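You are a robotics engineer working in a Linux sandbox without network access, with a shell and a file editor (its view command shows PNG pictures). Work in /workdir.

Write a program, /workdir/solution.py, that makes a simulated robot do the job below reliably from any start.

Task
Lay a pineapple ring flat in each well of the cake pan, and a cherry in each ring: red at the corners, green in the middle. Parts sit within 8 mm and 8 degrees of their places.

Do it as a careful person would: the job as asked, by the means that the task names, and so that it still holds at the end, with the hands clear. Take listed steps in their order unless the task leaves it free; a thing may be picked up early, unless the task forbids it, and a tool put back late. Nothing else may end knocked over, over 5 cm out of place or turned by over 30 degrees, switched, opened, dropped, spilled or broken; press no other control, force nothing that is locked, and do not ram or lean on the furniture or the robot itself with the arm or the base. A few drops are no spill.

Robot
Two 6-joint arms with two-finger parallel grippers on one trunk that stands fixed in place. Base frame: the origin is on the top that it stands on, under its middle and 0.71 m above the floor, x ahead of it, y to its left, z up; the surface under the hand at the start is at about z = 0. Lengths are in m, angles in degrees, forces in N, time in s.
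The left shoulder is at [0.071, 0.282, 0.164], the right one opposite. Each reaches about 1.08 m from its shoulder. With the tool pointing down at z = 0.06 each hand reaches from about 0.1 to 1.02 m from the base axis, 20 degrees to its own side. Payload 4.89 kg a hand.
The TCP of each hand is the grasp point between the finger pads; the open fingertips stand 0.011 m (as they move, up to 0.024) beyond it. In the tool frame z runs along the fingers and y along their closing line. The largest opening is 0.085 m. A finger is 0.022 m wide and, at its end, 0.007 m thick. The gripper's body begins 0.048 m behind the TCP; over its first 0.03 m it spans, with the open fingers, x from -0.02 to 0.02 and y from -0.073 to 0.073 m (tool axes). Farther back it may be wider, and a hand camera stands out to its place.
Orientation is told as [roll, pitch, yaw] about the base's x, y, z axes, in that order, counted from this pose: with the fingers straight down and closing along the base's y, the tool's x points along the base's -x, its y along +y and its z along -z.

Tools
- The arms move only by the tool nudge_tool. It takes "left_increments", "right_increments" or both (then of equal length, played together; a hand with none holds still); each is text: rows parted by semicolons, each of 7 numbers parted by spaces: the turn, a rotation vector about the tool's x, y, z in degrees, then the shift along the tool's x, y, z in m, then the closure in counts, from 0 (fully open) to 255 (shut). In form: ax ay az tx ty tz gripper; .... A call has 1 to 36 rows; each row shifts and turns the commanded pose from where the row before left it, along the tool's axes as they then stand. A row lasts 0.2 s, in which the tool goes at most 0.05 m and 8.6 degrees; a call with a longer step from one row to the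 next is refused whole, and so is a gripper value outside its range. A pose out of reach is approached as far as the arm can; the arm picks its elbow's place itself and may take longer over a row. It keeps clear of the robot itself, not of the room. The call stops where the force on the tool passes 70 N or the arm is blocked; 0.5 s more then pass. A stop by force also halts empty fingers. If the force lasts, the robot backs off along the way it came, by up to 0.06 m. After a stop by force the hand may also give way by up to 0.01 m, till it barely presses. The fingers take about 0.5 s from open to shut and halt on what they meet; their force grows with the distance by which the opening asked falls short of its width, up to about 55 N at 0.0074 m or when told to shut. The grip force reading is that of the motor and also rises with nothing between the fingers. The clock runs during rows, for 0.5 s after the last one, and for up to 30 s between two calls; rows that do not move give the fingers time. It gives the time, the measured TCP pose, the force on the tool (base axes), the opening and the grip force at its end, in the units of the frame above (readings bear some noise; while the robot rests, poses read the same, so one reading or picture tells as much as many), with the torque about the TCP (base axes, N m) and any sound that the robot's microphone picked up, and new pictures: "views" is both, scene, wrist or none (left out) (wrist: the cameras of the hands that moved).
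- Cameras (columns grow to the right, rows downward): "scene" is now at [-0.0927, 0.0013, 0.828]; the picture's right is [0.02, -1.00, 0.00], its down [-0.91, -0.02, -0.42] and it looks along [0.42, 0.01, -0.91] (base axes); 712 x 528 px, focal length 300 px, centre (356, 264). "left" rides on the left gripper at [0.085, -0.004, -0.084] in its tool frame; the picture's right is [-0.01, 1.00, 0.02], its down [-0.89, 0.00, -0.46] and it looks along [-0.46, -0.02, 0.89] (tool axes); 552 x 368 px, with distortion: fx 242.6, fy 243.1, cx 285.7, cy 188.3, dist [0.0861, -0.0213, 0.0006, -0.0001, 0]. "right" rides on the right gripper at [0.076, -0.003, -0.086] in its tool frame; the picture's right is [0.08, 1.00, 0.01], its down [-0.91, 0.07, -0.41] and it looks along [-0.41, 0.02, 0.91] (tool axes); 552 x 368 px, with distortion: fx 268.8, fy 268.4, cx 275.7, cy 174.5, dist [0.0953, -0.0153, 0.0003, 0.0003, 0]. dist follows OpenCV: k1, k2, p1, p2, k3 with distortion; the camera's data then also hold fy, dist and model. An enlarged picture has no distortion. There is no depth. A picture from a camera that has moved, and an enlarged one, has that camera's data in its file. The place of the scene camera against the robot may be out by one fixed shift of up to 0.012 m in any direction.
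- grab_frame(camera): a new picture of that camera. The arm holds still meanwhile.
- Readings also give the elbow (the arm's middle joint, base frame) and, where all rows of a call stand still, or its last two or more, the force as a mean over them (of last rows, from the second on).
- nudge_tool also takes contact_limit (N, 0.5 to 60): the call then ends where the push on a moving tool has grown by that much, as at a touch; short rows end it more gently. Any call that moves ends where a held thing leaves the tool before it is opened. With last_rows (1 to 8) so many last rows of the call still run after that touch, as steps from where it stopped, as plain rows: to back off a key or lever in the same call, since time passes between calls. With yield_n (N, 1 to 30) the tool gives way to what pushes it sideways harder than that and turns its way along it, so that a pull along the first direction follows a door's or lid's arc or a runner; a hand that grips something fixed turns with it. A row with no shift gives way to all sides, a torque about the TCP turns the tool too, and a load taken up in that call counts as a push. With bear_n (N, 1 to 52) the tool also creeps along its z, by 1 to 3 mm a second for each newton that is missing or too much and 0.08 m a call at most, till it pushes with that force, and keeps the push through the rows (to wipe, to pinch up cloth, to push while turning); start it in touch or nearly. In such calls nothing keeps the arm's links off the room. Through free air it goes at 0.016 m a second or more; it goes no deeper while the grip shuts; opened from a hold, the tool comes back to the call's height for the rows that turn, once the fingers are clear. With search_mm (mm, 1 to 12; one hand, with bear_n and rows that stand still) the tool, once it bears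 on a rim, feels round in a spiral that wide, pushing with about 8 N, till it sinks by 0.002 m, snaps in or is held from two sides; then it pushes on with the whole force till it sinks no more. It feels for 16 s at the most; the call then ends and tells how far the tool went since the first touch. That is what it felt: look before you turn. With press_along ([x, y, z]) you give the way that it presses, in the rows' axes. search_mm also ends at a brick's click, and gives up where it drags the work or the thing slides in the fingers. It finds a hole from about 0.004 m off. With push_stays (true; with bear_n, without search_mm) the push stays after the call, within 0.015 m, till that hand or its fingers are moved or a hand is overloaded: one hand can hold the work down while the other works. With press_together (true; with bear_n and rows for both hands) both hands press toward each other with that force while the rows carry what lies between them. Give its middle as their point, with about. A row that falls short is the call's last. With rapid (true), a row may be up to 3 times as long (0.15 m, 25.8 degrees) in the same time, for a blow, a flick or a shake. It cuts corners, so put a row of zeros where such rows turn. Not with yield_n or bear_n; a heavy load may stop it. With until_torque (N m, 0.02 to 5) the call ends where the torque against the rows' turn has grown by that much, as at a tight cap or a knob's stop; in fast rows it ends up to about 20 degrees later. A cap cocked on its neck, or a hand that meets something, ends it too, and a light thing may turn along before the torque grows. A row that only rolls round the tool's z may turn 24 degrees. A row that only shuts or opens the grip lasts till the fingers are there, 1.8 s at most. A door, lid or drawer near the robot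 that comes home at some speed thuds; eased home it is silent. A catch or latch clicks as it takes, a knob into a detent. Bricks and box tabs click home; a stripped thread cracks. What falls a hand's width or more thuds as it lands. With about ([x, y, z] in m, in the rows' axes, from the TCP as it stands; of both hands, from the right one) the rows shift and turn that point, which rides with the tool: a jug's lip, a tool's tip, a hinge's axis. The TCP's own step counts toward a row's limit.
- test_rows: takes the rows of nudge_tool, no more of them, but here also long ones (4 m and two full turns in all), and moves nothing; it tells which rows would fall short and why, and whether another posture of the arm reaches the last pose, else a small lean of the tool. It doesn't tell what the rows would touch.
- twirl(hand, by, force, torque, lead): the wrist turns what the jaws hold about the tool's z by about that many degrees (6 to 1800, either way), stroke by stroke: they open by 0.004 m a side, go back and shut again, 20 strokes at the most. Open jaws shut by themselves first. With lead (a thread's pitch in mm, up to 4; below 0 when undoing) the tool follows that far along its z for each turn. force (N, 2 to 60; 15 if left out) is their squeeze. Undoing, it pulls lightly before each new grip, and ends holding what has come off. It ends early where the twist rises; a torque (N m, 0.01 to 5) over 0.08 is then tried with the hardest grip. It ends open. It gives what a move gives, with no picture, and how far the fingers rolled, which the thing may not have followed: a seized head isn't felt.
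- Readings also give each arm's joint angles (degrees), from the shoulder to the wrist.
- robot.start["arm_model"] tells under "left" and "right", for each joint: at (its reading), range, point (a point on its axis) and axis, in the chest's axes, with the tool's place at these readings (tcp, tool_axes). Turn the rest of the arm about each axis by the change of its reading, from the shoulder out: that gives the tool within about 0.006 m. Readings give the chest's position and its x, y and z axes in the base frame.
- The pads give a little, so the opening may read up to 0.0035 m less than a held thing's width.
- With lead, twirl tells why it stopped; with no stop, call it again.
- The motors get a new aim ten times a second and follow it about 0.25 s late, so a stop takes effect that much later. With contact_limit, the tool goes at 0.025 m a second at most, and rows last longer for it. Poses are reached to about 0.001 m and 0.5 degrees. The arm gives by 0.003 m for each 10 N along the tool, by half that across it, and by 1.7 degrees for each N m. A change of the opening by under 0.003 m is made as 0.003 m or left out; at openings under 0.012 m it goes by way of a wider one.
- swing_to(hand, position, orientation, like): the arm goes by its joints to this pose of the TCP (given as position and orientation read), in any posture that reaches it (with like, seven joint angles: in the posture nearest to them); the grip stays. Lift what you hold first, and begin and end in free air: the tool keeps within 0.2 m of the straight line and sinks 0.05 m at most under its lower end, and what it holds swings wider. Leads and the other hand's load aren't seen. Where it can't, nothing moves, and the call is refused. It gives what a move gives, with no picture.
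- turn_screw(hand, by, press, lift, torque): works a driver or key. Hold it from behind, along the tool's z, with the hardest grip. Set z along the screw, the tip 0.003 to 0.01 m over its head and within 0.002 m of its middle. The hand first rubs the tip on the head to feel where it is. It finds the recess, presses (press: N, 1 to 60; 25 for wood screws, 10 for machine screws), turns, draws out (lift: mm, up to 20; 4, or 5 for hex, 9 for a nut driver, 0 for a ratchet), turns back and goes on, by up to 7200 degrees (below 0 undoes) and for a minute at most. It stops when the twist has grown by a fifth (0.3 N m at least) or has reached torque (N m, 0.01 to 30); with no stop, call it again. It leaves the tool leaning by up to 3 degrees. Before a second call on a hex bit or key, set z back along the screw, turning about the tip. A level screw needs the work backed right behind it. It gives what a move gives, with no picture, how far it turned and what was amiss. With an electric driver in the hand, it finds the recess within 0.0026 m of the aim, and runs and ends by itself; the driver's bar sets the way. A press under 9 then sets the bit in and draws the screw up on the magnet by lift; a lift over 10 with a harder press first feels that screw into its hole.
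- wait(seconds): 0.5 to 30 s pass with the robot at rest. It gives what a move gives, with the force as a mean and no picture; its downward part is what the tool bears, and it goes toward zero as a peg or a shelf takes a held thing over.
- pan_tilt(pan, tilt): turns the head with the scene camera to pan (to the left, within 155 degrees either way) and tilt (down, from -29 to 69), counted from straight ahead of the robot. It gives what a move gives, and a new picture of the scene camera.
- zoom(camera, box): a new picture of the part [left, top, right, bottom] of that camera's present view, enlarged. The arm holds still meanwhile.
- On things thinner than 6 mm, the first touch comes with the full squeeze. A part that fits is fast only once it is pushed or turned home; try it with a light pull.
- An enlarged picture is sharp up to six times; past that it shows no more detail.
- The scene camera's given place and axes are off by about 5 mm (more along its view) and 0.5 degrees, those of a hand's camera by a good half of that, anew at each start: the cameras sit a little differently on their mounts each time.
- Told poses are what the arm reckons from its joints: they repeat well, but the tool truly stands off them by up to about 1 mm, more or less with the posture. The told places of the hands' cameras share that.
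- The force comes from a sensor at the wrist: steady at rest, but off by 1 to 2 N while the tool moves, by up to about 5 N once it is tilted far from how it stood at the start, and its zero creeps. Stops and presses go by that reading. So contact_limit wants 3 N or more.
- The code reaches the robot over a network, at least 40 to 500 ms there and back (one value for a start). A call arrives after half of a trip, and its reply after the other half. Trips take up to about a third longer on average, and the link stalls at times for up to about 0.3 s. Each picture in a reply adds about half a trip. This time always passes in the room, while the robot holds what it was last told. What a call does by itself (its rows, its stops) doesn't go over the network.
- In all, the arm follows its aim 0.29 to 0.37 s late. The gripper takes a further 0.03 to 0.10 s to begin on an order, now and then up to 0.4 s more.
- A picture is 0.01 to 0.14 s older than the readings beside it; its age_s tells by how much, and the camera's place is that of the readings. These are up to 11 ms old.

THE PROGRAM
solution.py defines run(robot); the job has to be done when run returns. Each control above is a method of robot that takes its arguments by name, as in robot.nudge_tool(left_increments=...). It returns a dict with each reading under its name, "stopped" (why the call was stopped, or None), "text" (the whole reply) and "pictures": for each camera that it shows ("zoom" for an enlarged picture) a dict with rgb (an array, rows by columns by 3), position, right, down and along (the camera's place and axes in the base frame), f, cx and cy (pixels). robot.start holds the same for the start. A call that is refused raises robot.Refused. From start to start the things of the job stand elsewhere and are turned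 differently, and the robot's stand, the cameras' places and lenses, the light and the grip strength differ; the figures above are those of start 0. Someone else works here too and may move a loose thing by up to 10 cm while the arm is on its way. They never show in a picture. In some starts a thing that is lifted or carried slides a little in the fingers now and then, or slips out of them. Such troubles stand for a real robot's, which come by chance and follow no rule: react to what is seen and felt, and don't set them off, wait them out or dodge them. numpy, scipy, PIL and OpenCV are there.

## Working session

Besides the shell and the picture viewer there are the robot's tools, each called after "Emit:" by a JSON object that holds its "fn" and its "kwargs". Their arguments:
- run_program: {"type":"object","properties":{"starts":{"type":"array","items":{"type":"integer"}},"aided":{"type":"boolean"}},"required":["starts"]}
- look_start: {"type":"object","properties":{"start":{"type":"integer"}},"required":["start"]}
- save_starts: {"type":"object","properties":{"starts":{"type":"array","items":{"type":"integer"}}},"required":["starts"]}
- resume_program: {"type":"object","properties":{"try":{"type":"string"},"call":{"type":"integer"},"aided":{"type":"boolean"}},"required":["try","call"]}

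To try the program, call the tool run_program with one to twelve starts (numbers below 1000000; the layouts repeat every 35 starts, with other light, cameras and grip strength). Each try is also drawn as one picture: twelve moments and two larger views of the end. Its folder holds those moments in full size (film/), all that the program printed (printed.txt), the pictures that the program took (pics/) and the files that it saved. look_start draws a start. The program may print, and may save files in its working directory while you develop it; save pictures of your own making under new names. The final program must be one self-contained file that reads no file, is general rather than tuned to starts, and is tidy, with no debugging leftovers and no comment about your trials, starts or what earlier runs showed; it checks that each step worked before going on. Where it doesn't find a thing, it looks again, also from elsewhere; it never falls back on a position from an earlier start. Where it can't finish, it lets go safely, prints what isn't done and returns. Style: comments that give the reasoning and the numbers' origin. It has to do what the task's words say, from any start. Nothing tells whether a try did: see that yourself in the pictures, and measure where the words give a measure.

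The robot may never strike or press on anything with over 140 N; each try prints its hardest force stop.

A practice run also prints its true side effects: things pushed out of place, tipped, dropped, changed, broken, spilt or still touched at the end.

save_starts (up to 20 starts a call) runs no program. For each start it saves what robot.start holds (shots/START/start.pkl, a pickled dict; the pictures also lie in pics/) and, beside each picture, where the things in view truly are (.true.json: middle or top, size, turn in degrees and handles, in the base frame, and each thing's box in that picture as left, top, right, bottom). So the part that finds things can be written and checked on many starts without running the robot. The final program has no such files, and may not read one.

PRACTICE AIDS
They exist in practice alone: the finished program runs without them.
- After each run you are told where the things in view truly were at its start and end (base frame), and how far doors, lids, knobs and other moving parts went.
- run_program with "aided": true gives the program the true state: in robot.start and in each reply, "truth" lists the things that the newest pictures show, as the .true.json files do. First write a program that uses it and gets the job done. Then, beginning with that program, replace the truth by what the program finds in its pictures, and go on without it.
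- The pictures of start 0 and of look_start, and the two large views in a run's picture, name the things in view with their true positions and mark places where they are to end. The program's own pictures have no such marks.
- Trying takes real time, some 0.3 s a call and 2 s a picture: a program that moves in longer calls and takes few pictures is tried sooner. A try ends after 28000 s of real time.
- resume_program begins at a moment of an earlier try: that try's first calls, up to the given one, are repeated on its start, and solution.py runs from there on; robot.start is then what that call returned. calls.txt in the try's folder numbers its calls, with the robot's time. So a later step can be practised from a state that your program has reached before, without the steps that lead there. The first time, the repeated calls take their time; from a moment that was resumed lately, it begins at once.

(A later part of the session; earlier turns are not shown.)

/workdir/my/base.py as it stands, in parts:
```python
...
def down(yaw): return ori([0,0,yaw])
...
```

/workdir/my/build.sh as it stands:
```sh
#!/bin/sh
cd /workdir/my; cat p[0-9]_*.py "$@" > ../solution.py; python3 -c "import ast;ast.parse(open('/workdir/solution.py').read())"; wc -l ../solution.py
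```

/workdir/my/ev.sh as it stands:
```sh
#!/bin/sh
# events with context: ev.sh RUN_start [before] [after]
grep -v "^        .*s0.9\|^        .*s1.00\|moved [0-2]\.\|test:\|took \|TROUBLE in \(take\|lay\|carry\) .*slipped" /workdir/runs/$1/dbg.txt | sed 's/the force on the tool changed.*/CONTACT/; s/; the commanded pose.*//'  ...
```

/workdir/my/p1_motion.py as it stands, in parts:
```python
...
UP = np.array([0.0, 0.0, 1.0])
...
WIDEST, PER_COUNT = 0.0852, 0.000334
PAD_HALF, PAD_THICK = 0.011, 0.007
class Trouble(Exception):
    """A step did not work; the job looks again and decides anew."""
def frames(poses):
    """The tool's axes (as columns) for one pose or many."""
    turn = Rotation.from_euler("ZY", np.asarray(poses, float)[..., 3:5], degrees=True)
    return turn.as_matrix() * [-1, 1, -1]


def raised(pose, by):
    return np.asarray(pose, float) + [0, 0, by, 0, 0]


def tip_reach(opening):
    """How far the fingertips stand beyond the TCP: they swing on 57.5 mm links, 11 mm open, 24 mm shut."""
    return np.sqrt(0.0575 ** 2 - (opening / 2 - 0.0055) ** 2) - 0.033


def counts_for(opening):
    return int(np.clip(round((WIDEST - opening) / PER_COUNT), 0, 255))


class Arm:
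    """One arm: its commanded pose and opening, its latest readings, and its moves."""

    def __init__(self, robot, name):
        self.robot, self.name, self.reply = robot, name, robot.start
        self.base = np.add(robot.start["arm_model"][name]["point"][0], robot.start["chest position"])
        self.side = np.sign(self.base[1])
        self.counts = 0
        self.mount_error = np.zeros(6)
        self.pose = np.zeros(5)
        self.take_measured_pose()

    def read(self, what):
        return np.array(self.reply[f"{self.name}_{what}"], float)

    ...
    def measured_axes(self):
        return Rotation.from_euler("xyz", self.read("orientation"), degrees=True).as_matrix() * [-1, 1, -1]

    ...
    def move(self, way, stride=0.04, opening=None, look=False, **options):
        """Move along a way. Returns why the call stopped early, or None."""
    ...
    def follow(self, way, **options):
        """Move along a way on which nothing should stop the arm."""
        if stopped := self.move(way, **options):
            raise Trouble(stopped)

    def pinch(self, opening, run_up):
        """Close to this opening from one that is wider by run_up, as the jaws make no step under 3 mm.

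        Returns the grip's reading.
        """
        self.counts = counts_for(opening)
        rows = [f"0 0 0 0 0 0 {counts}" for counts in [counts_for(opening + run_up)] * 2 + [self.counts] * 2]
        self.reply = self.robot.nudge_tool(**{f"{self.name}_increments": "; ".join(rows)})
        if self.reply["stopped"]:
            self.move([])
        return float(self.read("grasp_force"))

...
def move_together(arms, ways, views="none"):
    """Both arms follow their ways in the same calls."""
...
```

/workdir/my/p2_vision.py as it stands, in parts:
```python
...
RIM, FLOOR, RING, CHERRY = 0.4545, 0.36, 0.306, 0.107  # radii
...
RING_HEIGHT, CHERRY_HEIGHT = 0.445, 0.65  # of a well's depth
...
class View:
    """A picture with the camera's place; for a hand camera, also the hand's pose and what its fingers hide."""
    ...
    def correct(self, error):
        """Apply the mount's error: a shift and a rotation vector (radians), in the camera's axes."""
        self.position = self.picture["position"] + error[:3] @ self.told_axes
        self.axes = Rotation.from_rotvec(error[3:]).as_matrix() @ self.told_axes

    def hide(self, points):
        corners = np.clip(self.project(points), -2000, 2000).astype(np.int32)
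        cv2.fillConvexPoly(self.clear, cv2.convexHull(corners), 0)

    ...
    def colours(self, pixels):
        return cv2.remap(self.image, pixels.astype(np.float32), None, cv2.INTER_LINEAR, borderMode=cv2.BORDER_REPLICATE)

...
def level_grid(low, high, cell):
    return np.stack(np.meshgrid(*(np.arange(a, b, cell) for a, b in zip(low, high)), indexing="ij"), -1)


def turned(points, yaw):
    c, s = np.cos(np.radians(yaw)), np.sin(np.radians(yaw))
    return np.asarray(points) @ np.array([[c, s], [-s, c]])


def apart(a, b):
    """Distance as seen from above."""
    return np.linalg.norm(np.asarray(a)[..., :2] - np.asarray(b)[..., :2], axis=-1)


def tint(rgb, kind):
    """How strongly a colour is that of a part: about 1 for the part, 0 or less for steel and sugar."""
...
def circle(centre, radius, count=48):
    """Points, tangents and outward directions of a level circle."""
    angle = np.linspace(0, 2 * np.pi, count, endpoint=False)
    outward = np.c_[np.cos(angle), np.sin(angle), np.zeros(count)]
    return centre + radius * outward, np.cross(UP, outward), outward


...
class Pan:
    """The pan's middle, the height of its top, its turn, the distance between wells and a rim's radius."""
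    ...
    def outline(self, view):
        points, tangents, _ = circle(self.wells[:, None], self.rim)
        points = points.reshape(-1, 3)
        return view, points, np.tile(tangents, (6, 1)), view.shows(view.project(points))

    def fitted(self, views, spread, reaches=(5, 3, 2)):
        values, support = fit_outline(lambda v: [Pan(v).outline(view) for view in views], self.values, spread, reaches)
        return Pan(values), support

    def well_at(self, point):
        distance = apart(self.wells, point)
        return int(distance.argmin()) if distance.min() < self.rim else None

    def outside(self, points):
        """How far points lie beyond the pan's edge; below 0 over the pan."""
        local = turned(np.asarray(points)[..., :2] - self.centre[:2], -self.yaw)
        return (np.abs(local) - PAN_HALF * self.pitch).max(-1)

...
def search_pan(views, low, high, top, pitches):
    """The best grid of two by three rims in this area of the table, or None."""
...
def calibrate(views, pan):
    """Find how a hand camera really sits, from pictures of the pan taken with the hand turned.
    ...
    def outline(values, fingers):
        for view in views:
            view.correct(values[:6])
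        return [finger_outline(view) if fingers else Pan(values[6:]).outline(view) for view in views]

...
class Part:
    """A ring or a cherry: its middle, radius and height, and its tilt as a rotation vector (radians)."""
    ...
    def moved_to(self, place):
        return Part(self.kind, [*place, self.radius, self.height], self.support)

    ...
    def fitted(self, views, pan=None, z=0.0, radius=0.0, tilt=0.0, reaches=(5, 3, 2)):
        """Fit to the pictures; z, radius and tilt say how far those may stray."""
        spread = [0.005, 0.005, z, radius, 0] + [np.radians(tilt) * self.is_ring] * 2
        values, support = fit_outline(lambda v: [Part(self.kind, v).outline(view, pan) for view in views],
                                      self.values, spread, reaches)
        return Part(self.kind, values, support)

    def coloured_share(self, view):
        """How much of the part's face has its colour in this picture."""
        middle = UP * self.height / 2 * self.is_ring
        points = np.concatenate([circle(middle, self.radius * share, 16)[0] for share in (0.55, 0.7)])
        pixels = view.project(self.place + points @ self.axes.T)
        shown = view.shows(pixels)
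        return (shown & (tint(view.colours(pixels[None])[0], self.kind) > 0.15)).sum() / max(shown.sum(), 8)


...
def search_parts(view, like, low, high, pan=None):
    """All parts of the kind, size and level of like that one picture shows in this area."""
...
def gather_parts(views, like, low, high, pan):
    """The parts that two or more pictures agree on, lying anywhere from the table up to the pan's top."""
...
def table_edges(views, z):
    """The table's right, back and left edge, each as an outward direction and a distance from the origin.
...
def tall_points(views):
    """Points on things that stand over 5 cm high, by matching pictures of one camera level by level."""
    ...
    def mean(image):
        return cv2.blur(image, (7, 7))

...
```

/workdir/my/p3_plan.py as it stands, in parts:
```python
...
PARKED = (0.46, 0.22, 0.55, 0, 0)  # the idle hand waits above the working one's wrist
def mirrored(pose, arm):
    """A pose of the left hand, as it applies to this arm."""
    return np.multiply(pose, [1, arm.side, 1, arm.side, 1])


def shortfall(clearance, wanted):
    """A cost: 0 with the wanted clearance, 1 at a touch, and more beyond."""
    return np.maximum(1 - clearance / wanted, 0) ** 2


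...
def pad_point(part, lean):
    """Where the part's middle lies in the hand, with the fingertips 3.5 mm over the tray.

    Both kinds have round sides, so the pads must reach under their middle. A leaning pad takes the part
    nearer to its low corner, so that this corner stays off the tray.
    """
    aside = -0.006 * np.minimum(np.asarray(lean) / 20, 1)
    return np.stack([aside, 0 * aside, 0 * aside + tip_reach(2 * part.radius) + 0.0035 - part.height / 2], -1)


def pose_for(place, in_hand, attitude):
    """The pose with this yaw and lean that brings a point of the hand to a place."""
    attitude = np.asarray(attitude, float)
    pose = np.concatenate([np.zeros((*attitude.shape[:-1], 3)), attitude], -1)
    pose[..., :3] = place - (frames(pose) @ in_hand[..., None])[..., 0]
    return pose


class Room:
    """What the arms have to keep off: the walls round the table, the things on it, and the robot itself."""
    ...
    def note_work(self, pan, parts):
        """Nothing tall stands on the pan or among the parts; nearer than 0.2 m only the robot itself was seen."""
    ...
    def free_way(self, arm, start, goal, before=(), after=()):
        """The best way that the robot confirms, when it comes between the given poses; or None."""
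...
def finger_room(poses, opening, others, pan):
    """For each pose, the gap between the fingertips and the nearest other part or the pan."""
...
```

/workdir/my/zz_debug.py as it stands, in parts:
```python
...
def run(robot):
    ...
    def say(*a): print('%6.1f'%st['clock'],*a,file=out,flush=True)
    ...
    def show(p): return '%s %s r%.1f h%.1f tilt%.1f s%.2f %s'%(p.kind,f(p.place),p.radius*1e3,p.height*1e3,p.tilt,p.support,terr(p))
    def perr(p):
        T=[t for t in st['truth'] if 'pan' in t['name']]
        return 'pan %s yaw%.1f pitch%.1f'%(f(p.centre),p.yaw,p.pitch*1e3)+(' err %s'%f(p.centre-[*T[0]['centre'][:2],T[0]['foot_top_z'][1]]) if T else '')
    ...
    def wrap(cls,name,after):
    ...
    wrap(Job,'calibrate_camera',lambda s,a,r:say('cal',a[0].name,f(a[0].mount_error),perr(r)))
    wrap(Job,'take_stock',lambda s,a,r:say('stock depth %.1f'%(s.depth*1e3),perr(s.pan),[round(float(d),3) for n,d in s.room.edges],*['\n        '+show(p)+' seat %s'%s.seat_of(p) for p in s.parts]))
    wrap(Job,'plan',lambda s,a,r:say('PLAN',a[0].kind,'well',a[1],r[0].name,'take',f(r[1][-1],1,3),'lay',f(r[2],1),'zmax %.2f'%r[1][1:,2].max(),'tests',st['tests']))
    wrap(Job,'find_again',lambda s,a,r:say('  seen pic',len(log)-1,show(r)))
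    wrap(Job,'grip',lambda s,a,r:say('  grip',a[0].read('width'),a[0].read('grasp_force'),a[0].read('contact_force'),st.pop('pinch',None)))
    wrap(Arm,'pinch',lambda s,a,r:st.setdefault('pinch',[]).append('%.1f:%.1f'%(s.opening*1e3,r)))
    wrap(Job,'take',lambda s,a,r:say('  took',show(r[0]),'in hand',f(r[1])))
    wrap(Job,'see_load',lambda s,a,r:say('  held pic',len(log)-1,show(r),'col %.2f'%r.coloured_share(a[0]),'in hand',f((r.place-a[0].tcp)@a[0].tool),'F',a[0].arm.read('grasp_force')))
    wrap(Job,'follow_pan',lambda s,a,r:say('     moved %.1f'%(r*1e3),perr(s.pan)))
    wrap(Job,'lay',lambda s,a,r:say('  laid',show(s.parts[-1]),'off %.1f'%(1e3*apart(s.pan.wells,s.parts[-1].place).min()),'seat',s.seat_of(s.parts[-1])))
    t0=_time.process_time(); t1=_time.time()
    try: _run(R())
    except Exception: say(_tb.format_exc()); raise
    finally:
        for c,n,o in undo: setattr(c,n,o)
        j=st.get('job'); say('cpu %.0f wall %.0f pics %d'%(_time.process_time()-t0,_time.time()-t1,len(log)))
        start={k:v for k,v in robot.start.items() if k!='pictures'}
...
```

View /workdir/my/a.png

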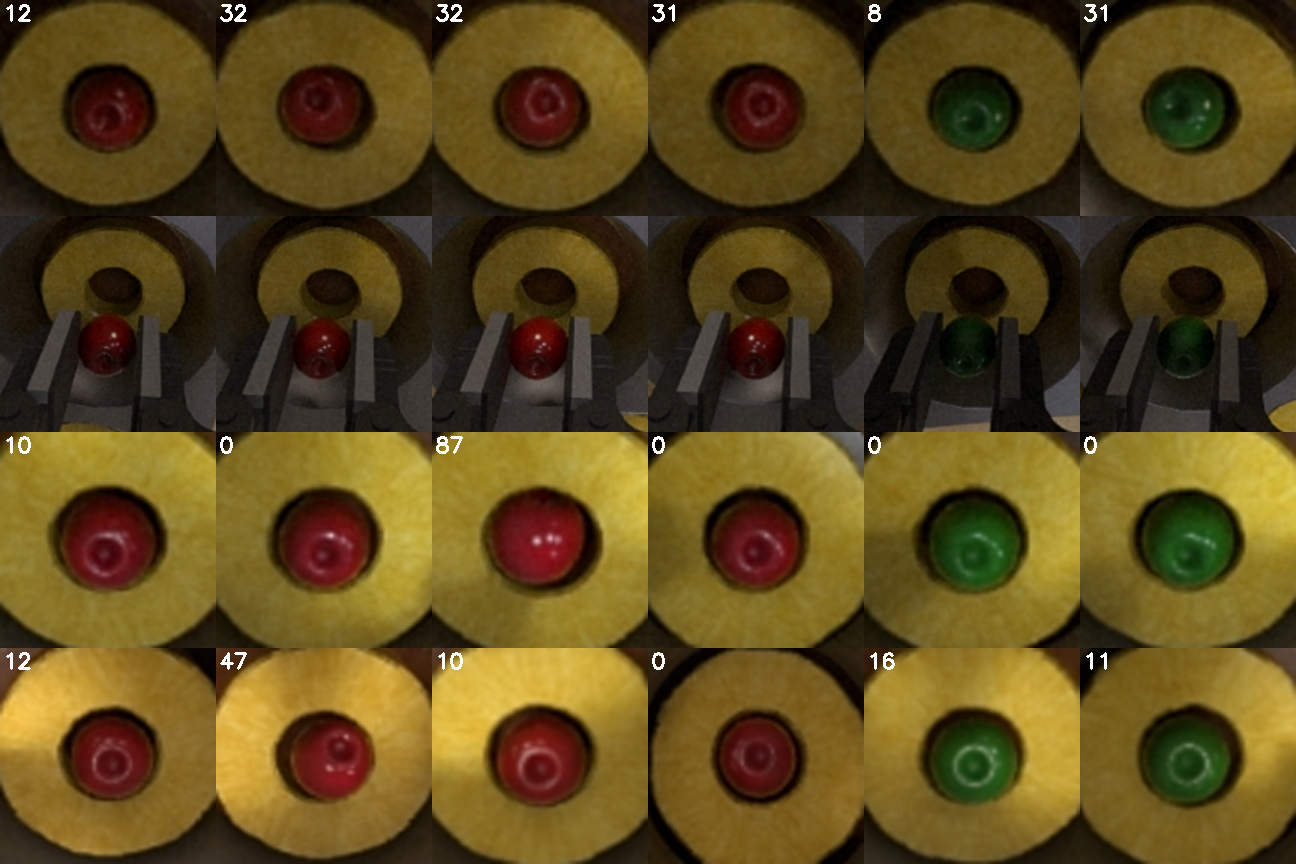

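```bash
cd /workdir/my
cat > p4_job.py <<'EOF'


# -------------------------------------------------------------------------------------------- the job

KINDS = ("ring", "red", "green")  # in the leaflet's order
NAMES = {"ring": "pineapple ring", "red": "red cherry", "green": "green cherry"}
WELLS_FOR = {"ring": range(6), "red": (0, 1, 4, 5), "green": (2, 3)}
TABLE_AREA = (-0.1, -0.72), (0.8, 0.72)
# Poses of the left hand; the right one mirrors them. They are above everything on the table, well inside
# its edges, and between them the hand cameras see all of it at least twice.
LOOKOUTS = [(0.47, 0.26, 0.35, 0, 0), (0.47, 0.16, 0.35, 0, 0), (0.4, 0.21, 0.35, 0, 0),
            (0.32, 0.16, 0.38, 0, 35), (0.32, 0.26, 0.38, 0, 35)]
# A part travels this far over its tray and over the pan's top: clear of both, with no long way to fall.
HOVER, ABOVE_PAN = 0.047, 0.025
CLEARANCE = 0.01  # the fingers come down this much wider apart than the part


def near(place, reach):
    return place[:2] - reach, place[:2] + reach


def lost_hold(stopped):
    return bool(stopped) and "left the tool" in stopped


class Job:
    def __init__(self, robot):
        self.robot = robot
        self.arms = [Arm(robot, "left"), Arm(robot, "right")]
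        self.room = self.pan = None
        self.depth = 0.0295  # of a well; measured once the parts are found
        self.parts = []
        self.tried = []  # the place of each part that a hand set out for
        self.taken_at = None  # while a part is held: the arm and the pose in which it took it
        self.surveys = 0

    # ---- what is where

    def sample(self, kind, over=(0, 0)):
        """A part of this kit lying on a tray or on a well's floor, which are equally high."""
        radius, height = (RING, RING_HEIGHT) if kind == "ring" else (CHERRY, CHERRY_HEIGHT)
        height *= self.depth
        return Part(kind, [*over[:2], self.pan.top - self.depth + height / 2, radius * self.pan.pitch, height])

    def seat_of(self, part):
        """The well in which this part lies as the task asks, with a margin for the cameras; or None.

        A ring only starts up the sloping wall 6 mm from the middle, so one that is this near and low lies flat.
        """
        well = self.pan.well_at(part.place)
        if well not in WELLS_FOR[part.kind] or apart(part.place, self.pan.wells[well]) > 0.007:
            return None
        return well if part.foot < self.pan.top - self.depth + 0.006 else None

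    def seated(self, kind):
        """The parts of this kind that are in place, by their wells."""
        seats = {self.seat_of(part): part for part in self.parts if part.kind == kind}
        return {well: part for well, part in seats.items() if well is not None}

    def open_wells(self, kind):
        return [well for well in WELLS_FOR[kind] if well not in self.seated(kind)]

    def tries_at(self, place):
        return sum(apart(place, earlier) < 0.015 for earlier in self.tried)

    def view(self, arm):
        if arm.name not in arm.reply["pictures"]:
            arm.move([], look=True)
        return View(arm.reply["pictures"][arm.name], arm)

    def look_over_table(self):
        """Pictures of the whole table; each survey takes them from slightly different places."""
        shift = np.r_[0.025 * turned([1, 0], 110 * self.surveys) * (self.surveys > 0), 0, 0, 0]
        self.surveys += 1
        views = []
        for pose in LOOKOUTS:
            ways = [[raised(arm.pose, max(0.35 - arm.pose[2], 0)), mirrored(pose + shift, arm)] for arm in self.arms]
            move_together(self.arms, ways, "wrist")
            views += [self.view(arm) for arm in self.arms]
        move_together(self.arms, [[mirrored(PARKED, arm)] for arm in self.arms])
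        return views

    def look_over_pan(self, arm, pan):
        """Close pictures of the pan from four sides."""
        views = []
        for z, yaw in ((0.17, -130), (0.17, -40), (0.17, 50), (0.1, 0)):
            spots = pan.centre[:2] + level_grid((-0.08, -0.08), (0.081, 0.081), 0.02).reshape(-1, 2)
            poses = np.c_[spots, np.tile([z, yaw * arm.side, 0], (len(spots), 1))]
            self.go(arm, poses[np.argmin(self.room.cost(arm, poses) + 10 * apart(spots, pan.centre))], look=True)
            views.append(self.view(arm))
        return views

    def survey(self):
        """Find the pan and the parts; the first time also the room, and how the hand cameras sit."""
        views = self.look_over_table()
        # The pan is about 3 cm high, and its wells lie 8 to 12 cm apart.
        pan = search_pan(views[::2], (0.02, -0.42), (0.65, 0.42), 0.028, np.arange(0.078, 0.117, 0.003))
        if pan:
            pan, support = pan.fitted(views[::2], [0.01, 0.01, 0.02, 3, 0.005, 0.003])
        if not pan or support < 0.35:
            raise Trouble("the pan was not found")
        self.room = Room(self.arms, table_edges(views, 0), tall_points(views[::2]) + tall_points(views[1::2]))
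        self.room.note_work(pan, [])
        if self.pan:
            self.pan = Pan([*pan.centre[:2], self.pan.top, pan.yaw, *self.pan.values[4:]])
            self.inspect_pan()
        else:
            self.pan = Pan(np.mean([self.calibrate_camera(arm, pan).values for arm in self.arms[::-1]], 0))
            for view in views:
                view.correct(view.arm.mount_error)
        self.take_stock(views)

    def calibrate_camera(self, arm, pan):
        error, pan, support = calibrate(self.look_over_pan(arm, pan), pan)
        if support < 0.45:
            raise Trouble(f"the {arm.name} camera's pictures of the pan do not agree")
        arm.mount_error = error
        return pan

    def take_stock(self, views):
        """Add the parts that lie beside the pan, the surest first, until the kit is complete."""
        for kind in KINDS:
            known = [part for part in self.parts if part.kind == kind]
            found = [part for part in gather_parts(views, self.sample(kind), *TABLE_AREA, self.pan)
                     if self.pan.outside(part.place) > 0 and all(apart(part.place, k.place) > 0.012 for k in known)]
            self.parts += found[:max(len(WELLS_FOR[kind]) - len(known), 0)]
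        if self.parts and not self.tried:
            self.depth = float(np.clip(self.pan.top - np.median([part.foot for part in self.parts]), 0.025, 0.035))
        self.room.note_work(self.pan, [part for part in self.parts if part.support > 0.65])

    def inspect_pan(self):
        """Forget all parts, and note those that close pictures show in and on the pan."""
        views = self.look_over_pan(self.arms[int(self.pan.centre[1] > 0)], self.pan)
        self.parts = []
        self.follow_pan(views)
        found = [part for kind in KINDS for part in gather_parts(views, self.sample(kind), *near(self.pan.centre, 0.23), self.pan)
                 if self.pan.outside(part.place) < 0.01]
        self.parts = [part for part in found if part.is_ring]
        in_holes = [cherry for ring in self.seated("ring").values() if (cherry := self.cherry_in(ring, views))]
        self.parts += in_holes + [part for part in found if not part.is_ring
                                  and all(apart(part.place, cherry.place) > 0.01 for cherry in in_holes)]

    def cherry_in(self, ring, views):
        """The cherry in this ring's hole, or None. Its outline merges with the hole's, so colour decides."""
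        for kind in KINDS[1:]:
            cherry = self.sample(kind, ring.place)
            shares = [cherry.coloured_share(view) for view in views if cherry.outline(view, self.pan)[3].mean() > 0.7]
            if shares and np.median(shares) > 0.7:
                return cherry
        return None

    def follow_pan(self, views):
        """Bring the pan's place up to date, with what lies in it."""
        pan, support = self.pan.fitted(views, [0.005, 0.005, 0, 2, 0, 0], (8, 4, 2))
        if support < 0.45:
            raise Trouble("the pan is not where it was")
        for k, part in enumerate(self.parts):
            if self.pan.outside(part.place) < 0:
                carried = pan.centre[:2] + turned((part.place - self.pan.centre)[:2], pan.yaw - self.pan.yaw)
                self.parts[k] = Part(part.kind, [*carried, *part.values[2:]], part.support)
        self.pan = pan
        return support

    def find_again(self, part, view):
        """The part as this picture shows it, if it still lies about where it did."""
        found = search_parts(view, part, *near(part.place, 2.2 * part.radius + 0.015), self.pan)
        guesses = [part] + [part.moved_to(other.place) for other in found if apart(other.place, part.place) < 0.012]
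        seen = max((guess.fitted([view], self.pan, radius=0.0005) for guess in guesses), key=lambda fit: fit.support)
        if seen.support < 0.45 or seen.coloured_share(view) < 0.6:
            raise Trouble(f"a {NAMES[part.kind]} is not where it was")
        return seen

    # ---- moving

    def way_to(self, arm, goal):
        """A free way to a pose, after the other arm has made room."""
        if goal[2] < PARKED[2]:
            self.park(self.arms[arm is self.arms[0]])
        way = self.room.free_way(arm, arm.pose, goal)
        if way is None:
            raise Trouble(f"the {arm.name} arm has no free way")
        return way

    def go(self, arm, goal, **options):
        arm.follow(self.way_to(arm, goal), **options)

    def park(self, arm):
        if np.linalg.norm(arm.pose[:3] - mirrored(PARKED, arm)[:3]) > 0.01:
            self.go(arm, mirrored(PARKED, arm), opening=WIDEST)

    def plan(self, part, well):
        """Choose the arm, its attitude for taking the part and its yaw for laying it down.

        The lean stays the same throughout, so that the part stays level. It is needed close to an arm's foot.
        """
        yaws, leans = np.arange(-180, 181, 15.0), np.arange(0, 41, 10.0)
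        attitudes = np.array([(yaw, lean) for lean in leans for yaw in yaws])
        in_hand = pad_point(part, attitudes[:, 1])
        takes, lays = (pose_for(place, in_hand, attitudes) for place in (part.place, self.pan.wells[well]))
        others = [other for other in self.parts if other is not part]
        fingers = 5 * shortfall(finger_room(takes, 2 * part.radius + CLEARANCE, others, self.pan), 0.006)
        options = []
        for arm in self.arms:
            take, lay = (np.maximum(self.room.cost(arm, poses), self.room.cost(arm, raised(poses, up)))
                         for poses, up in ((takes, HOVER), (lays, ABOVE_PAN)))
            take = take + fingers + (attitudes[:, 1] / 20) ** 2 + np.abs(attitudes[:, 0] - arm.pose[3]) / 1000
            turn = np.abs(yaws[:, None] - yaws) / 500
            total = take.reshape(len(leans), -1, 1) + lay.reshape(len(leans), 1, -1) + turn
            for k, costs in enumerate(total.reshape(len(attitudes), -1) + 3 * (arm.side * part.place[1] < 0)):
                options.append((costs.min(), arm, takes[k], [(yaws[j], attitudes[k, 1]) for j in np.argsort(costs)[[0, 2]]]))
        options.sort(key=lambda option: option[0])
        for cost, arm, take, attitudes in options[:4] + options[4:40:3]:
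            if cost > 30:
                break
            self.park(self.arms[arm is self.arms[0]])
            hover = raised(take, HOVER)
            approach = self.room.free_way(arm, arm.pose, hover, after=[take])
            for attitude in attitudes if approach is not None else ():
                lay = pose_for(self.pan.wells[well], pad_point(part, attitude[1]), attitude)
                carry = self.room.free_way(arm, hover, raised(lay, ABOVE_PAN), approach, [raised(lay, -0.015)])
                if carry is not None:
                    return arm, approach, attitude
        raise Trouble(f"a {NAMES[part.kind]} is out of reach")

    # ---- handling

    def grip(self, arm, part):
        """Close little by little until the pads just bear on the part: a cherry can burst 1.2 mm further on."""
        width = 2 * max(self.sample(part.kind).radius, part.radius) + 0.0005
        step, least = (2 * PER_COUNT, 1.5) if part.is_ring else (PER_COUNT, 0.55)  # empty jaws read up to 0.4 N
        for opening in np.arange(width, 0.88 * width - 0.001, -step):
            if arm.pinch(opening, CLEARANCE) > least * max(self.tries_at(part.place), 1) ** 0.7:
                return
        raise Trouble(f"the fingers found no {NAMES[part.kind]}")

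    def feel_for(self, arm, part, pose):
        """Come down beside the part until the fingertips touch what it lies on. Returns it at that height."""
        touched = arm.touch_down(raised(pose, -part.height / 4 - 0.004))
        # A touch well above where the camera puts the part's foot is a tray's rim or a neighbour.
        if touched is None or touched > part.foot + 0.0035:
            return part
        if abs(self.pan.top - self.depth - touched) < 0.005 and self.pan.outside(part.place) > 0:
            arm.tray_heights.append(touched)
            self.depth = self.pan.top - np.median(arm.tray_heights)
        height = self.sample(part.kind).height
        return Part(part.kind, [*part.place[:2], touched + height / 2, part.radius, height, *part.values[5:]])

    def take(self, arm, approach, part):
        """Pick the part up. Returns it, and its place in the hand."""
        attitude, sample = approach[-1][3:], self.sample(part.kind)
        arm.follow(approach, opening=2 * sample.radius + CLEARANCE, look=True)
        views = [self.view(arm)]
        seen = self.find_again(part, views[0])
        in_hand = pad_point(sample, attitude[1])
        # A last look with the fingertips just over it; the two pictures together also give its height.
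        arm.follow([raised(pose_for(seen.place, in_hand, attitude), seen.height + 0.003)], stride=0.015, look=True)
        views.append(self.view(arm))
        seen = self.find_again(seen, views[1]).fitted(views, self.pan, z=0.001, radius=0.0005)
        seen = self.feel_for(arm, seen, pose_for(seen.place, in_hand, attitude))
        pose = pose_for(seen.place, in_hand, attitude)
        pose[2] = max(pose[2], arm.read("position")[2] + 0.001)
        arm.follow([pose], stride=0.003)
        self.grip(arm, seen)
        self.parts.remove(part)
        self.taken_at = arm, pose
        in_hand = (seen.place - arm.read("position")) @ arm.measured_axes() * [1, 0, 1]
        self.carry(arm, seen, in_hand, raised(pose, HOVER), 0.012)
        return seen, in_hand

    def see_load(self, view, part, in_hand):
        """The part as it now sits in the fingers. One picture tells a ring's height, but not a cherry's."""
        expected = part.moved_to(view.tcp + view.tool @ in_hand)
        freedom = dict(z=0.002, tilt=5) if part.is_ring else dict(radius=0.001)
        held = expected.fitted([view], **freedom, reaches=(12, 6, 3, 2))
        if view.arm.read("grasp_force") < 1 and (held.support < 0.35 or held.coloured_share(view) < 0.6):
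            self.taken_at = None
            raise Trouble(f"a {NAMES[part.kind]} slipped out")
        return held

    def carry(self, arm, part, in_hand, goal, stride):
        """Move with the part, and see at the end that it came along. Returns the picture and the part in it.

        So light a grip is sometimes taken for a loss, which stops the arm; the picture decides.
        """
        for _ in range(8):
            stopped = arm.move(self.way_to(arm, goal) if apart(arm.pose, goal) > 0.015 else [goal], stride, look=True)
            view = self.view(arm)
            held = self.see_load(view, part, in_hand)
            if not stopped:
                return view, held
            if not lost_hold(stopped):
                break
        raise Trouble(stopped)

    def lay(self, arm, part, in_hand, well, attitude):
        """Lower the part into a well as far as the fingers fit, let go, and see how it lies."""
        target = self.pan.wells[well]
        for height, stride in ((ABOVE_PAN, 0.03), (0.012 if part.is_ring else 0.003, 0.01)):
            view, held = self.carry(arm, part, in_hand, raised(pose_for(target, in_hand, attitude), height), stride)
            if held.support > 0.4:
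                in_hand = (held.place - view.tcp) @ view.tool
            view.hide(np.concatenate([circle(held.place + UP * z, held.radius + 0.002)[0] for z in (-0.007, 0.007)]))
            self.follow_pan([view])
            target = self.pan.wells[well].copy()
            if not part.is_ring:
                # A cherry that misses the hole's middle by over 1.5 mm rolls in, so both are taken from one picture.
                ring = self.find_again(self.sample("ring", self.seated("ring")[well].place), view)
                target[:2] = ring.place[:2]
        level = pose_for(target, in_hand, attitude)
        # Beside a ring the fingers fit only 6 mm into the well; with a cherry they stop just over the ring.
        lowest = self.pan.top - 0.006 if part.is_ring else ring.top + 0.0015
        release = raised(level, lowest - lowest_tip(level, arm.opening))
        if arm.touch_down(release) is None:
            arm.settle(release)
        else:
            arm.move([raised(arm.pose, 0.003 if part.is_ring else 0.001)], stride=0.003)
        arm.move([], opening=arm.opening + 0.004)
        self.taken_at = None
        arm.follow([raised(arm.pose, 0.02)], stride=0.008)
        arm.follow([raised(level, 0.055)], stride=0.02, opening=0.07, look=True)
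        view = self.view(arm)
        self.follow_pan([view])
        laid = self.find_again(self.sample("ring", target), view) if part.is_ring else self.cherry_in(ring, [view])
        if not laid or self.seat_of(laid) != well:
            raise Trouble(f"a {NAMES[part.kind]} did not come to lie in its place")
        self.parts.append(laid)

    def next_task(self, patient):
        """The next part and its well, or None. Far wells come first, so no load passes over finished ones."""
        for kind in KINDS:
            wells = [well for well in self.open_wells(kind) if kind == "ring" or well in self.seated("ring")]
            loose = [part for part in self.parts
                     if part.kind == kind and self.seat_of(part) is None and self.tries_at(part.place) < 5]
            if wells and loose:
                part = min(loose, key=lambda part: self.pan.outside(part.place))
                return part, max(wells, key=lambda well: apart(self.pan.wells[well], np.mean([p.place for p in loose], 0)))
            if wells and patient:
                raise Trouble(f"a {NAMES[kind]} is missing")
        return None

    def work(self, patient):
        while task := self.next_task(patient):
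            part, well = task
            self.tried.append(part.place)
            arm, approach, attitude = self.plan(part, well)
            self.lay(arm, *self.take(arm, approach, part), well, attitude)

    def withdraw(self):
        """Put back what is still held, and take both hands up and away."""
        if self.taken_at:
            (arm, pose), self.taken_at = self.taken_at, None
            arm.move([raised(arm.pose, max(pose[2] + HOVER - arm.pose[2], 0))], stride=0.012)
            arm.move(self.way_to(arm, raised(pose, HOVER)), stride=0.03)
            arm.touch_down(pose)
        for arm in self.arms:
            if arm.pose[2] < 0.09:
                arm.move([], opening=arm.opening + 0.005)
                arm.move([raised(arm.pose, 0.09 - arm.pose[2])], stride=0.015)
        for arm in self.arms if self.room else ():
            self.park(arm)

    def not_done(self):
        if not self.pan:
            return ["all of it"]
        return [f"{len(self.open_wells(kind))} x {NAMES[kind]}" for kind in KINDS if self.open_wells(kind)]


def run(robot):
    job = Job(robot)
    idle_rounds = 0
    while idle_rounds < 4 and job.surveys < 16:
        tries = len(job.tried)
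        try:
            job.survey()
            job.work(patient=idle_rounds < 2)
            job.inspect_pan()
            job.withdraw()
            if not job.not_done():
                print("Done: each well holds its ring and its cherry.")
                return
        except (Trouble, robot.Refused) as trouble:
            print("Looking again:", trouble)
            job.withdraw()
        idle_rounds = idle_rounds + 1 if len(job.tried) == tries else 0
    print("Not in place:", ", ".join(job.not_done()))
EOF
python3 - <<'EOF'
def sub(f,a,b):
    s=open(f).read(); assert s.count(a)==1,(f,a,s.count(a)); open(f,'w').write(s.replace(a,b))
sub('p1_motion.py','''def counts_for(''','''def lowest_tip(pose, opening):
    """The height of the fingertips' lowest corner."""
    return pose[2] + (frames(pose) @ [-PAD_HALF, 0, tip_reach(opening)])[2]


def counts_for(''')
sub('p1_motion.py','''        self.mount_error = np.zeros(6)
''','''        self.mount_error = np.zeros(6)
        self.tray_heights = []
''')
sub('p1_motion.py','''    def pinch(self''','''    def touch_down(self, goal):
        """Go over a pose and slowly down to it. Returns the height at which the fingertips met something, or None."""
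        for _ in range(4):
            stopped = self.move([np.r_[goal[:2], self.pose[2], goal[3:]], goal], stride=0.002, contact_limit=3)
            if not lost_hold(stopped):
                break
        return lowest_tip(np.r_[self.read("position"), goal[3:]], self.opening) if stopped else None

    def settle(self, goal):
        """Take up the last millimetre by which the arm stops beside a pose."""
        for _ in range(3):
            miss = goal[:2] - self.read("position")[:2]
            if np.linalg.norm(miss) > 0.0003:
                self.move([self.pose + [*miss, 0, 0, 0]])

    def pinch(self''')
s=open('p4_job.py').read(); t='''def lost_hold(stopped):
    return bool(stopped) and "left the tool" in stopped


'''
open('p4_job.py','w').write(s.replace(t,''))
sub('p1_motion.py','class Arm:\n',t+'class Arm:\n')
sub('p3_plan.py','''with the fingertips 3.5 mm over the tray.''','''with the fingertips half way from there to its foot.''')
sub('p3_plan.py','tip_reach(2 * part.radius) + 0.0035 - part.height / 2]','tip_reach(2 * part.radius) - part.height / 4]')
sub('p2_vision.py','''        return Part(self.kind, [*place, self.radius, self.height], self.support)''','''        return Part(self.kind, [*place, *self.values[3:]], self.support)''')
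sub('p2_vision.py','''        return (shown & (tint(view.colours(pixels[None])[0], self.kind) > 0.15)).sum() / max(shown.sum(), 8)''',
'''        least = 0.15 if self.is_ring else 0.35  # brown sugar is a little red
        return (shown & (tint(view.colours(pixels[None])[0], self.kind) > least)).sum() / max(shown.sum(), 8)''')
s=open('zz_debug.py').read()
s=s.replace("say('     moved %.1f'%(r*1e3),perr(s.pan)))","say('     pan s%.2f'%r,perr(s.pan)))\n    wrap(Arm,'touch_down',lambda s,a,r:say('  touch',r and round(r*1e3,1),'F',s.read('contact_force'),'miss',f(s.read('position')-a[0][:3]),'lean',a[0][4],'depth %.1f'%(st['job'].depth*1e3)))\n    wrap(Arm,'settle',lambda s,a,r:(say('  settle miss',f(s.read('position')-a[0][:3]))))\n    wrap(Job,'inspect_pan',lambda s,a,r:say('inspect pic',len(log)-1,*['\\n        '+show(p)+' seat %s'%s.seat_of(p) for p in s.parts]))")
open('zz_debug.py','w').write(s)
EOF
sed -i 's/moved \[0-2\]\\\./pan s[01]\\.[06-9]/' ev.sh; ./build.sh zz_debug.py; python3 -m pyflakes ../solution.py 2>/dev/null | head
```

```text
1273 ../solution.py
```

Emit:
{"fn": "run_program", "kwargs": {"starts": [70,3,9,25,7], "aided": true}}

```text
start 70: the program ran to its end; ended at 1705 s after 570 calls; force stops 0; side effects: none; picture: runs/017_start70/film.png
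truly, at the start (base frame, m): grey cake pan middle [0.281, 0.027, 0.016], turned -83.0 degrees; pineapple ring middle [0.216, 0.424, 0.01], turned 95.0 degrees; pineapple ring middle [0.224, 0.33, 0.01], turned 142.0 degrees; pineapple ring middle [0.3, 0.431, 0.01], turned -171.0 degrees; pineapple ring middle [0.308, 0.338, 0.01], turned -124.0 degrees; pineapple ring middle [0.383, 0.439, 0.01], turned -77.0 degrees; pineapple ring middle [0.392, 0.345, 0.01], turned -30.0 degrees; red cherry middle [0.284, -0.345, 0.013], turned -78.0 degrees; green cherry middle [0.239, -0.212, 0.013], turned -114.0 degrees; red cherry middle [0.28, -0.245, 0.013], turned -29.0 degrees; red cherry middle [0.323, -0.251, 0.013], turned 83.0 degrees; green cherry middle [0.208, -0.28, 0.013], turned 21.0 degrees; red cherry middle [0.234, -0.307, 0.013], turned -95.0 degrees; cake leaflet middle [0.568, -0.074, 0.124], turned -92.0 degrees; lid middle [0.542, 0.289, 0.1], turned 101.0 degrees; lid middle [0.534, 0.532, 0.1], turned -94.0 degrees
truly, at the end (base frame, m): grey cake pan middle [0.306, 0.101, 0.016], turned -82.0 degrees; pineapple ring middle [0.244, 0.192, 0.01], turned 95.0 degrees; pineapple ring middle [0.257, 0.095, 0.01], turned 142.0 degrees; pineapple ring middle [0.342, 0.204, 0.01], turned -171.0 degrees; pineapple ring middle [0.366, 0.011, 0.01], turned -123.0 degrees; pineapple ring middle [0.355, 0.108, 0.01], turned -77.0 degrees; pineapple ring middle [0.271, -0.003, 0.01], turned -30.0 degrees; red cherry middle [0.27, -0.003, 0.014], turned -73.0 degrees; green cherry middle [0.239, -0.212, 0.013], turned -114.0 degrees; red cherry middle [0.343, 0.205, 0.013], turned -26.0 degrees; red cherry middle [0.245, 0.191, 0.013], turned 81.0 degrees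; green cherry middle [0.208, -0.28, 0.013], turned 21.0 degrees; red cherry middle [0.367, 0.011, 0.013], turned -92.0 degrees
Looking again: the pan is not where it was
Looking again: a red cherry did not come to lie in its place
Looking again: a red cherry is not where it was
Looking again: a red cherry did not come to lie in its place
Looking again: a red cherry did not come to lie in its place
Looking again: a red cherry is not where it was
Looking again: a red cherry is not where it was
Looking again: a red cherry is not where it was
Looking again: a red cherry did not come to lie in its place
Looking again: a red cherry is not where it was
Looking again: a red cherry is not where it was
Looking again: a red cherry is not where it was
Looking again: a red cherry is not where it was
Looking again: a red cherry is not where it was
Looking again: a red cherry is missing
Looking again: a red cherry is not where it was
Not in place: 4 x red cherry, 2 x green cherry

start 3: the program ran to its end; ended at 1972 s after 620 calls; force stops 0; side effects: none; picture: runs/017_start3/film.png
truly, at the start (base frame, m): grey cake pan middle [0.243, -0.016, 0.005], turned -161.0 degrees; pineapple ring middle [0.066, 0.252, 0.001], turned 115.0 degrees; pineapple ring middle [0.103, 0.173, 0.001], turned 162.0 degrees; pineapple ring middle [0.141, 0.287, 0.001], turned -151.0 degrees; pineapple ring middle [0.178, 0.207, 0.001], turned -104.0 degrees; pineapple ring middle [0.216, 0.322, 0.001], turned -57.0 degrees; pineapple ring middle [0.253, 0.242, 0.001], turned -10.0 degrees; red cherry middle [0.277, -0.333, 0.003], turned 35.0 degrees; green cherry middle [0.203, -0.269, 0.003], turned 137.0 degrees; red cherry middle [0.306, -0.258, 0.003],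 turned -68.0 degrees; red cherry middle [0.338, -0.312, 0.003], turned 65.0 degrees; green cherry middle [0.226, -0.348, 0.003], turned 166.0 degrees; red cherry middle [0.244, -0.255, 0.003], turned -159.0 degrees; cake leaflet middle [0.495, 0.102, 0.125], turned -75.0 degrees; lid middle [0.333, -0.447, 0.093], turned 145.0 degrees; small steel tray middle [0.278, -0.292, -0.006], turned -63.0 degrees
truly, at the end (base frame, m): grey cake pan middle [0.243, -0.016, 0.005], turned -161.0 degrees; pineapple ring middle [0.138, -0.001, 0.0], turned 115.0 degrees; pineapple ring middle [0.168, -0.091, 0.0], turned 162.0 degrees; pineapple ring middle [0.317, 0.059, 0.0], turned -151.0 degrees; pineapple ring middle [0.347, -0.031, 0.0], turned -104.0 degrees; pineapple ring middle [0.228, 0.029, 0.0], turned -57.0 degrees; pineapple ring middle [0.257, -0.061, 0.0], turned -11.0 degrees; red cherry middle [0.347, -0.031, 0.003], turned 82.0 degrees; green cherry middle [0.228, 0.03, 0.003], turned 140.0 degrees; red cherry middle [0.139, 0.0, 0.003], turned -90.0 degrees; red cherry middle [0.167, -0.091, 0.003], turned 65.0 degrees; green cherry middle [0.256, -0.06, 0.003], turned 166.0 degrees; red cherry middle [0.318, 0.057, 0.003], turned -160.0 degrees
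Looking again: the left camera's pictures of the pan do not agree
Looking again: a red cherry is not where it was
Looking again: the fingers found no red cherry
Looking again: the fingers found no red cherry
Looking again: the fingers found no red cherry
Looking again: the fingers found no red cherry
Looking again: the fingers found no red cherry
Looking again: a red cherry is not where it was
Looking again: a red cherry is missing
Looking again: a red cherry is missing
Not in place: 2 x red cherry

start 9: the program ran to its end; ended at 746 s after 317 calls; force stops 0; side effects: none; picture: runs/017_start9/film.png
truly, at the start (base frame, m): grey cake pan middle [0.368, -0.003, 0.012], turned -94.0 degrees; pineapple ring middle [0.209, 0.435, 0.006], turned 73.0 degrees; pineapple ring middle [0.181, 0.342, 0.006], turned 120.0 degrees; pineapple ring middle [0.3, 0.406, 0.006], turned 167.0 degrees; pineapple ring middle [0.272, 0.314, 0.006], turned -146.0 degrees; pineapple ring middle [0.391, 0.378, 0.006], turned -99.0 degrees; pineapple ring middle [0.363, 0.286, 0.006], turned -52.0 degrees; red cherry middle [0.405, -0.329, 0.01], turned -173.0 degrees; green cherry middle [0.286, -0.281, 0.01], turned -66.0 degrees; red cherry middle [0.337, -0.344, 0.01], turned 20.0 degrees; red cherry middle [0.365, -0.373, 0.01], turned 177.0 degrees; green cherry middle [0.251, -0.306, 0.01], turned -145.0 degrees; red cherry middle [0.343, -0.309, 0.01], turned 171.0 degrees; lid middle [0.533, 0.306, 0.094], turned 122.0 degrees; spice jar middle [0.533, 0.306, 0.048], turned 122.0 degrees; tumbler middle [0.546, -0.317, 0.044], turned -69.0 degrees
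truly, at the end (base frame, m): grey cake pan middle [0.401, -0.091, 0.012], turned -92.0 degrees; pineapple ring middle [0.352, 0.017, 0.006], turned 44.0 degrees; pineapple ring middle [0.454, -0.093, 0.006], turned 90.0 degrees; pineapple ring middle [0.457, 0.012, 0.006], turned 166.0 degrees; pineapple ring middle [0.342, -0.19, 0.006], turned -145.0 degrees; pineapple ring middle [0.349, -0.09, 0.006], turned -100.0 degrees; pineapple ring middle [0.448, -0.197, 0.006], turned -51.0 degrees; red cherry middle [0.353, 0.016, 0.009], turned 173.0 degrees; green cherry middle [0.455, -0.092, 0.009], turned -115.0 degrees; red cherry middle [0.447, -0.197, 0.009], turned 22.0 degrees; red cherry middle [0.342, -0.19, 0.009], turned 178.0 degrees; green cherry middle [0.349, -0.09, 0.009], turned -150.0 degrees; red cherry middle [0.457, 0.012, 0.009], turned -147.0 degrees
Looking again: a pineapple ring slipped out
Done: each well holds its ring and its cherry.

start 25: the program ran to its end; ended at 726 s after 301 calls; force stops 0; side effects: none; picture: runs/017_start25/film.png
truly, at the start (base frame, m): grey cake pan middle [0.359, -0.116, 0.014], turned -170.0 degrees; pineapple ring middle [0.146, 0.222, 0.009], turned 120.0 degrees; pineapple ring middle [0.196, 0.134, 0.009], turned 167.0 degrees; pineapple ring middle [0.227, 0.268, 0.009], turned -146.0 degrees; pineapple ring middle [0.277, 0.18, 0.009], turned -99.0 degrees; pineapple ring middle [0.309, 0.315, 0.009], turned -52.0 degrees; pineapple ring middle [0.359, 0.226, 0.009], turned -5.0 degrees; red cherry middle [0.493, -0.395, 0.012], turned 120.0 degrees; green cherry middle [0.605, -0.315, 0.012], turned 35.0 degrees; red cherry middle [0.558, -0.28, 0.012], turned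 64.0 degrees; red cherry middle [0.547, -0.355, 0.012], turned 132.0 degrees; green cherry middle [0.472, -0.364, 0.012], turned 52.0 degrees; red cherry middle [0.518, -0.33, 0.012], turned 137.0 degrees; lid middle [0.672, -0.458, 0.096], turned 158.0 degrees; cake leaflet middle [0.636, 0.069, 0.134], turned -78.0 degrees; spice jar middle [0.672, -0.458, 0.05], turned 158.0 degrees
truly, at the end (base frame, m): grey cake pan middle [0.359, -0.116, 0.014], turned -170.0 degrees; pineapple ring middle [0.442, -0.052, 0.009], turned 119.0 degrees; pineapple ring middle [0.46, -0.147, 0.009], turned 167.0 degrees; pineapple ring middle [0.259, -0.087, 0.009], turned -148.0 degrees; pineapple ring middle [0.277, -0.179, 0.009], turned -99.0 degrees; pineapple ring middle [0.352, -0.071, 0.009], turned -53.0 degrees; pineapple ring middle [0.369, -0.163, 0.009], turned -5.0 degrees; red cherry middle [0.461, -0.147, 0.012], turned 118.0 degrees; green cherry middle [0.354, -0.071, 0.012], turned 35.0 degrees; red cherry middle [0.26, -0.086, 0.012], turned 63.0 degrees; red cherry middle [0.277, -0.179, 0.012], turned 128.0 degrees; green cherry middle [0.368, -0.162, 0.012], turned 68.0 degrees; red cherry middle [0.443, -0.052, 0.012], turned 138.0 degrees
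Looking again: a red cherry slipped out
Done: each well holds its ring and its cherry.

start 7: the program ran to its end; ended at 677 s after 278 calls; force stops 0; side effects: none; picture: runs/017_start7/film.png
truly, at the start (base frame, m): grey cake pan middle [0.301, 0.001, 0.012], turned 175.0 degrees; pineapple ring middle [0.196, 0.445, 0.007], turned 105.0 degrees; pineapple ring middle [0.224, 0.34, 0.007], turned 152.0 degrees; pineapple ring middle [0.288, 0.469, 0.007], turned -161.0 degrees; pineapple ring middle [0.315, 0.364, 0.007], turned -114.0 degrees; pineapple ring middle [0.38, 0.493, 0.007], turned -67.0 degrees; pineapple ring middle [0.407, 0.388, 0.007], turned -20.0 degrees; red cherry middle [0.369, -0.233, 0.01], turned -4.0 degrees; green cherry middle [0.377, -0.297, 0.01], turned 37.0 degrees; red cherry middle [0.298, -0.322, 0.01], turned 15.0 degrees; red cherry middle [0.31, -0.267, 0.01], turned 76.0 degrees; green cherry middle [0.254, -0.277, 0.01], turned 46.0 degrees; red cherry middle [0.258, -0.358, 0.01], turned 80.0 degrees; cake leaflet middle [0.632, -0.029, 0.131], turned -87.0 degrees; large steel tray middle [0.302, 0.416, 0.0], turned -75.0 degrees; tumbler middle [0.585, -0.43, 0.045], turned -112.0 degrees
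truly, at the end (base frame, m): grey cake pan middle [0.301, -0.001, 0.012], turned 175.0 degrees; pineapple ring middle [0.409, 0.042, 0.006], turned 45.0 degrees; pineapple ring middle [0.4, -0.061, 0.006], turned 151.0 degrees; pineapple ring middle [0.202, 0.06, 0.006], turned -162.0 degrees; pineapple ring middle [0.192, -0.043, 0.006], turned -114.0 degrees; pineapple ring middle [0.308, 0.051, 0.006], turned -70.0 degrees; pineapple ring middle [0.298, -0.053, 0.006], turned -20.0 degrees; red cherry middle [0.202, 0.059, 0.01], turned 4.0 degrees; green cherry middle [0.299, -0.053, 0.01], turned 38.0 degrees; red cherry middle [0.193, -0.045, 0.01], turned 13.0 degrees; red cherry middle [0.41, 0.044, 0.01], turned 77.0 degrees; green cherry middle [0.308, 0.051, 0.01], turned 47.0 degrees; red cherry middle [0.4, -0.06, 0.01], turned 80.0 degrees
Done: each well holds its ring and its cherry.
```

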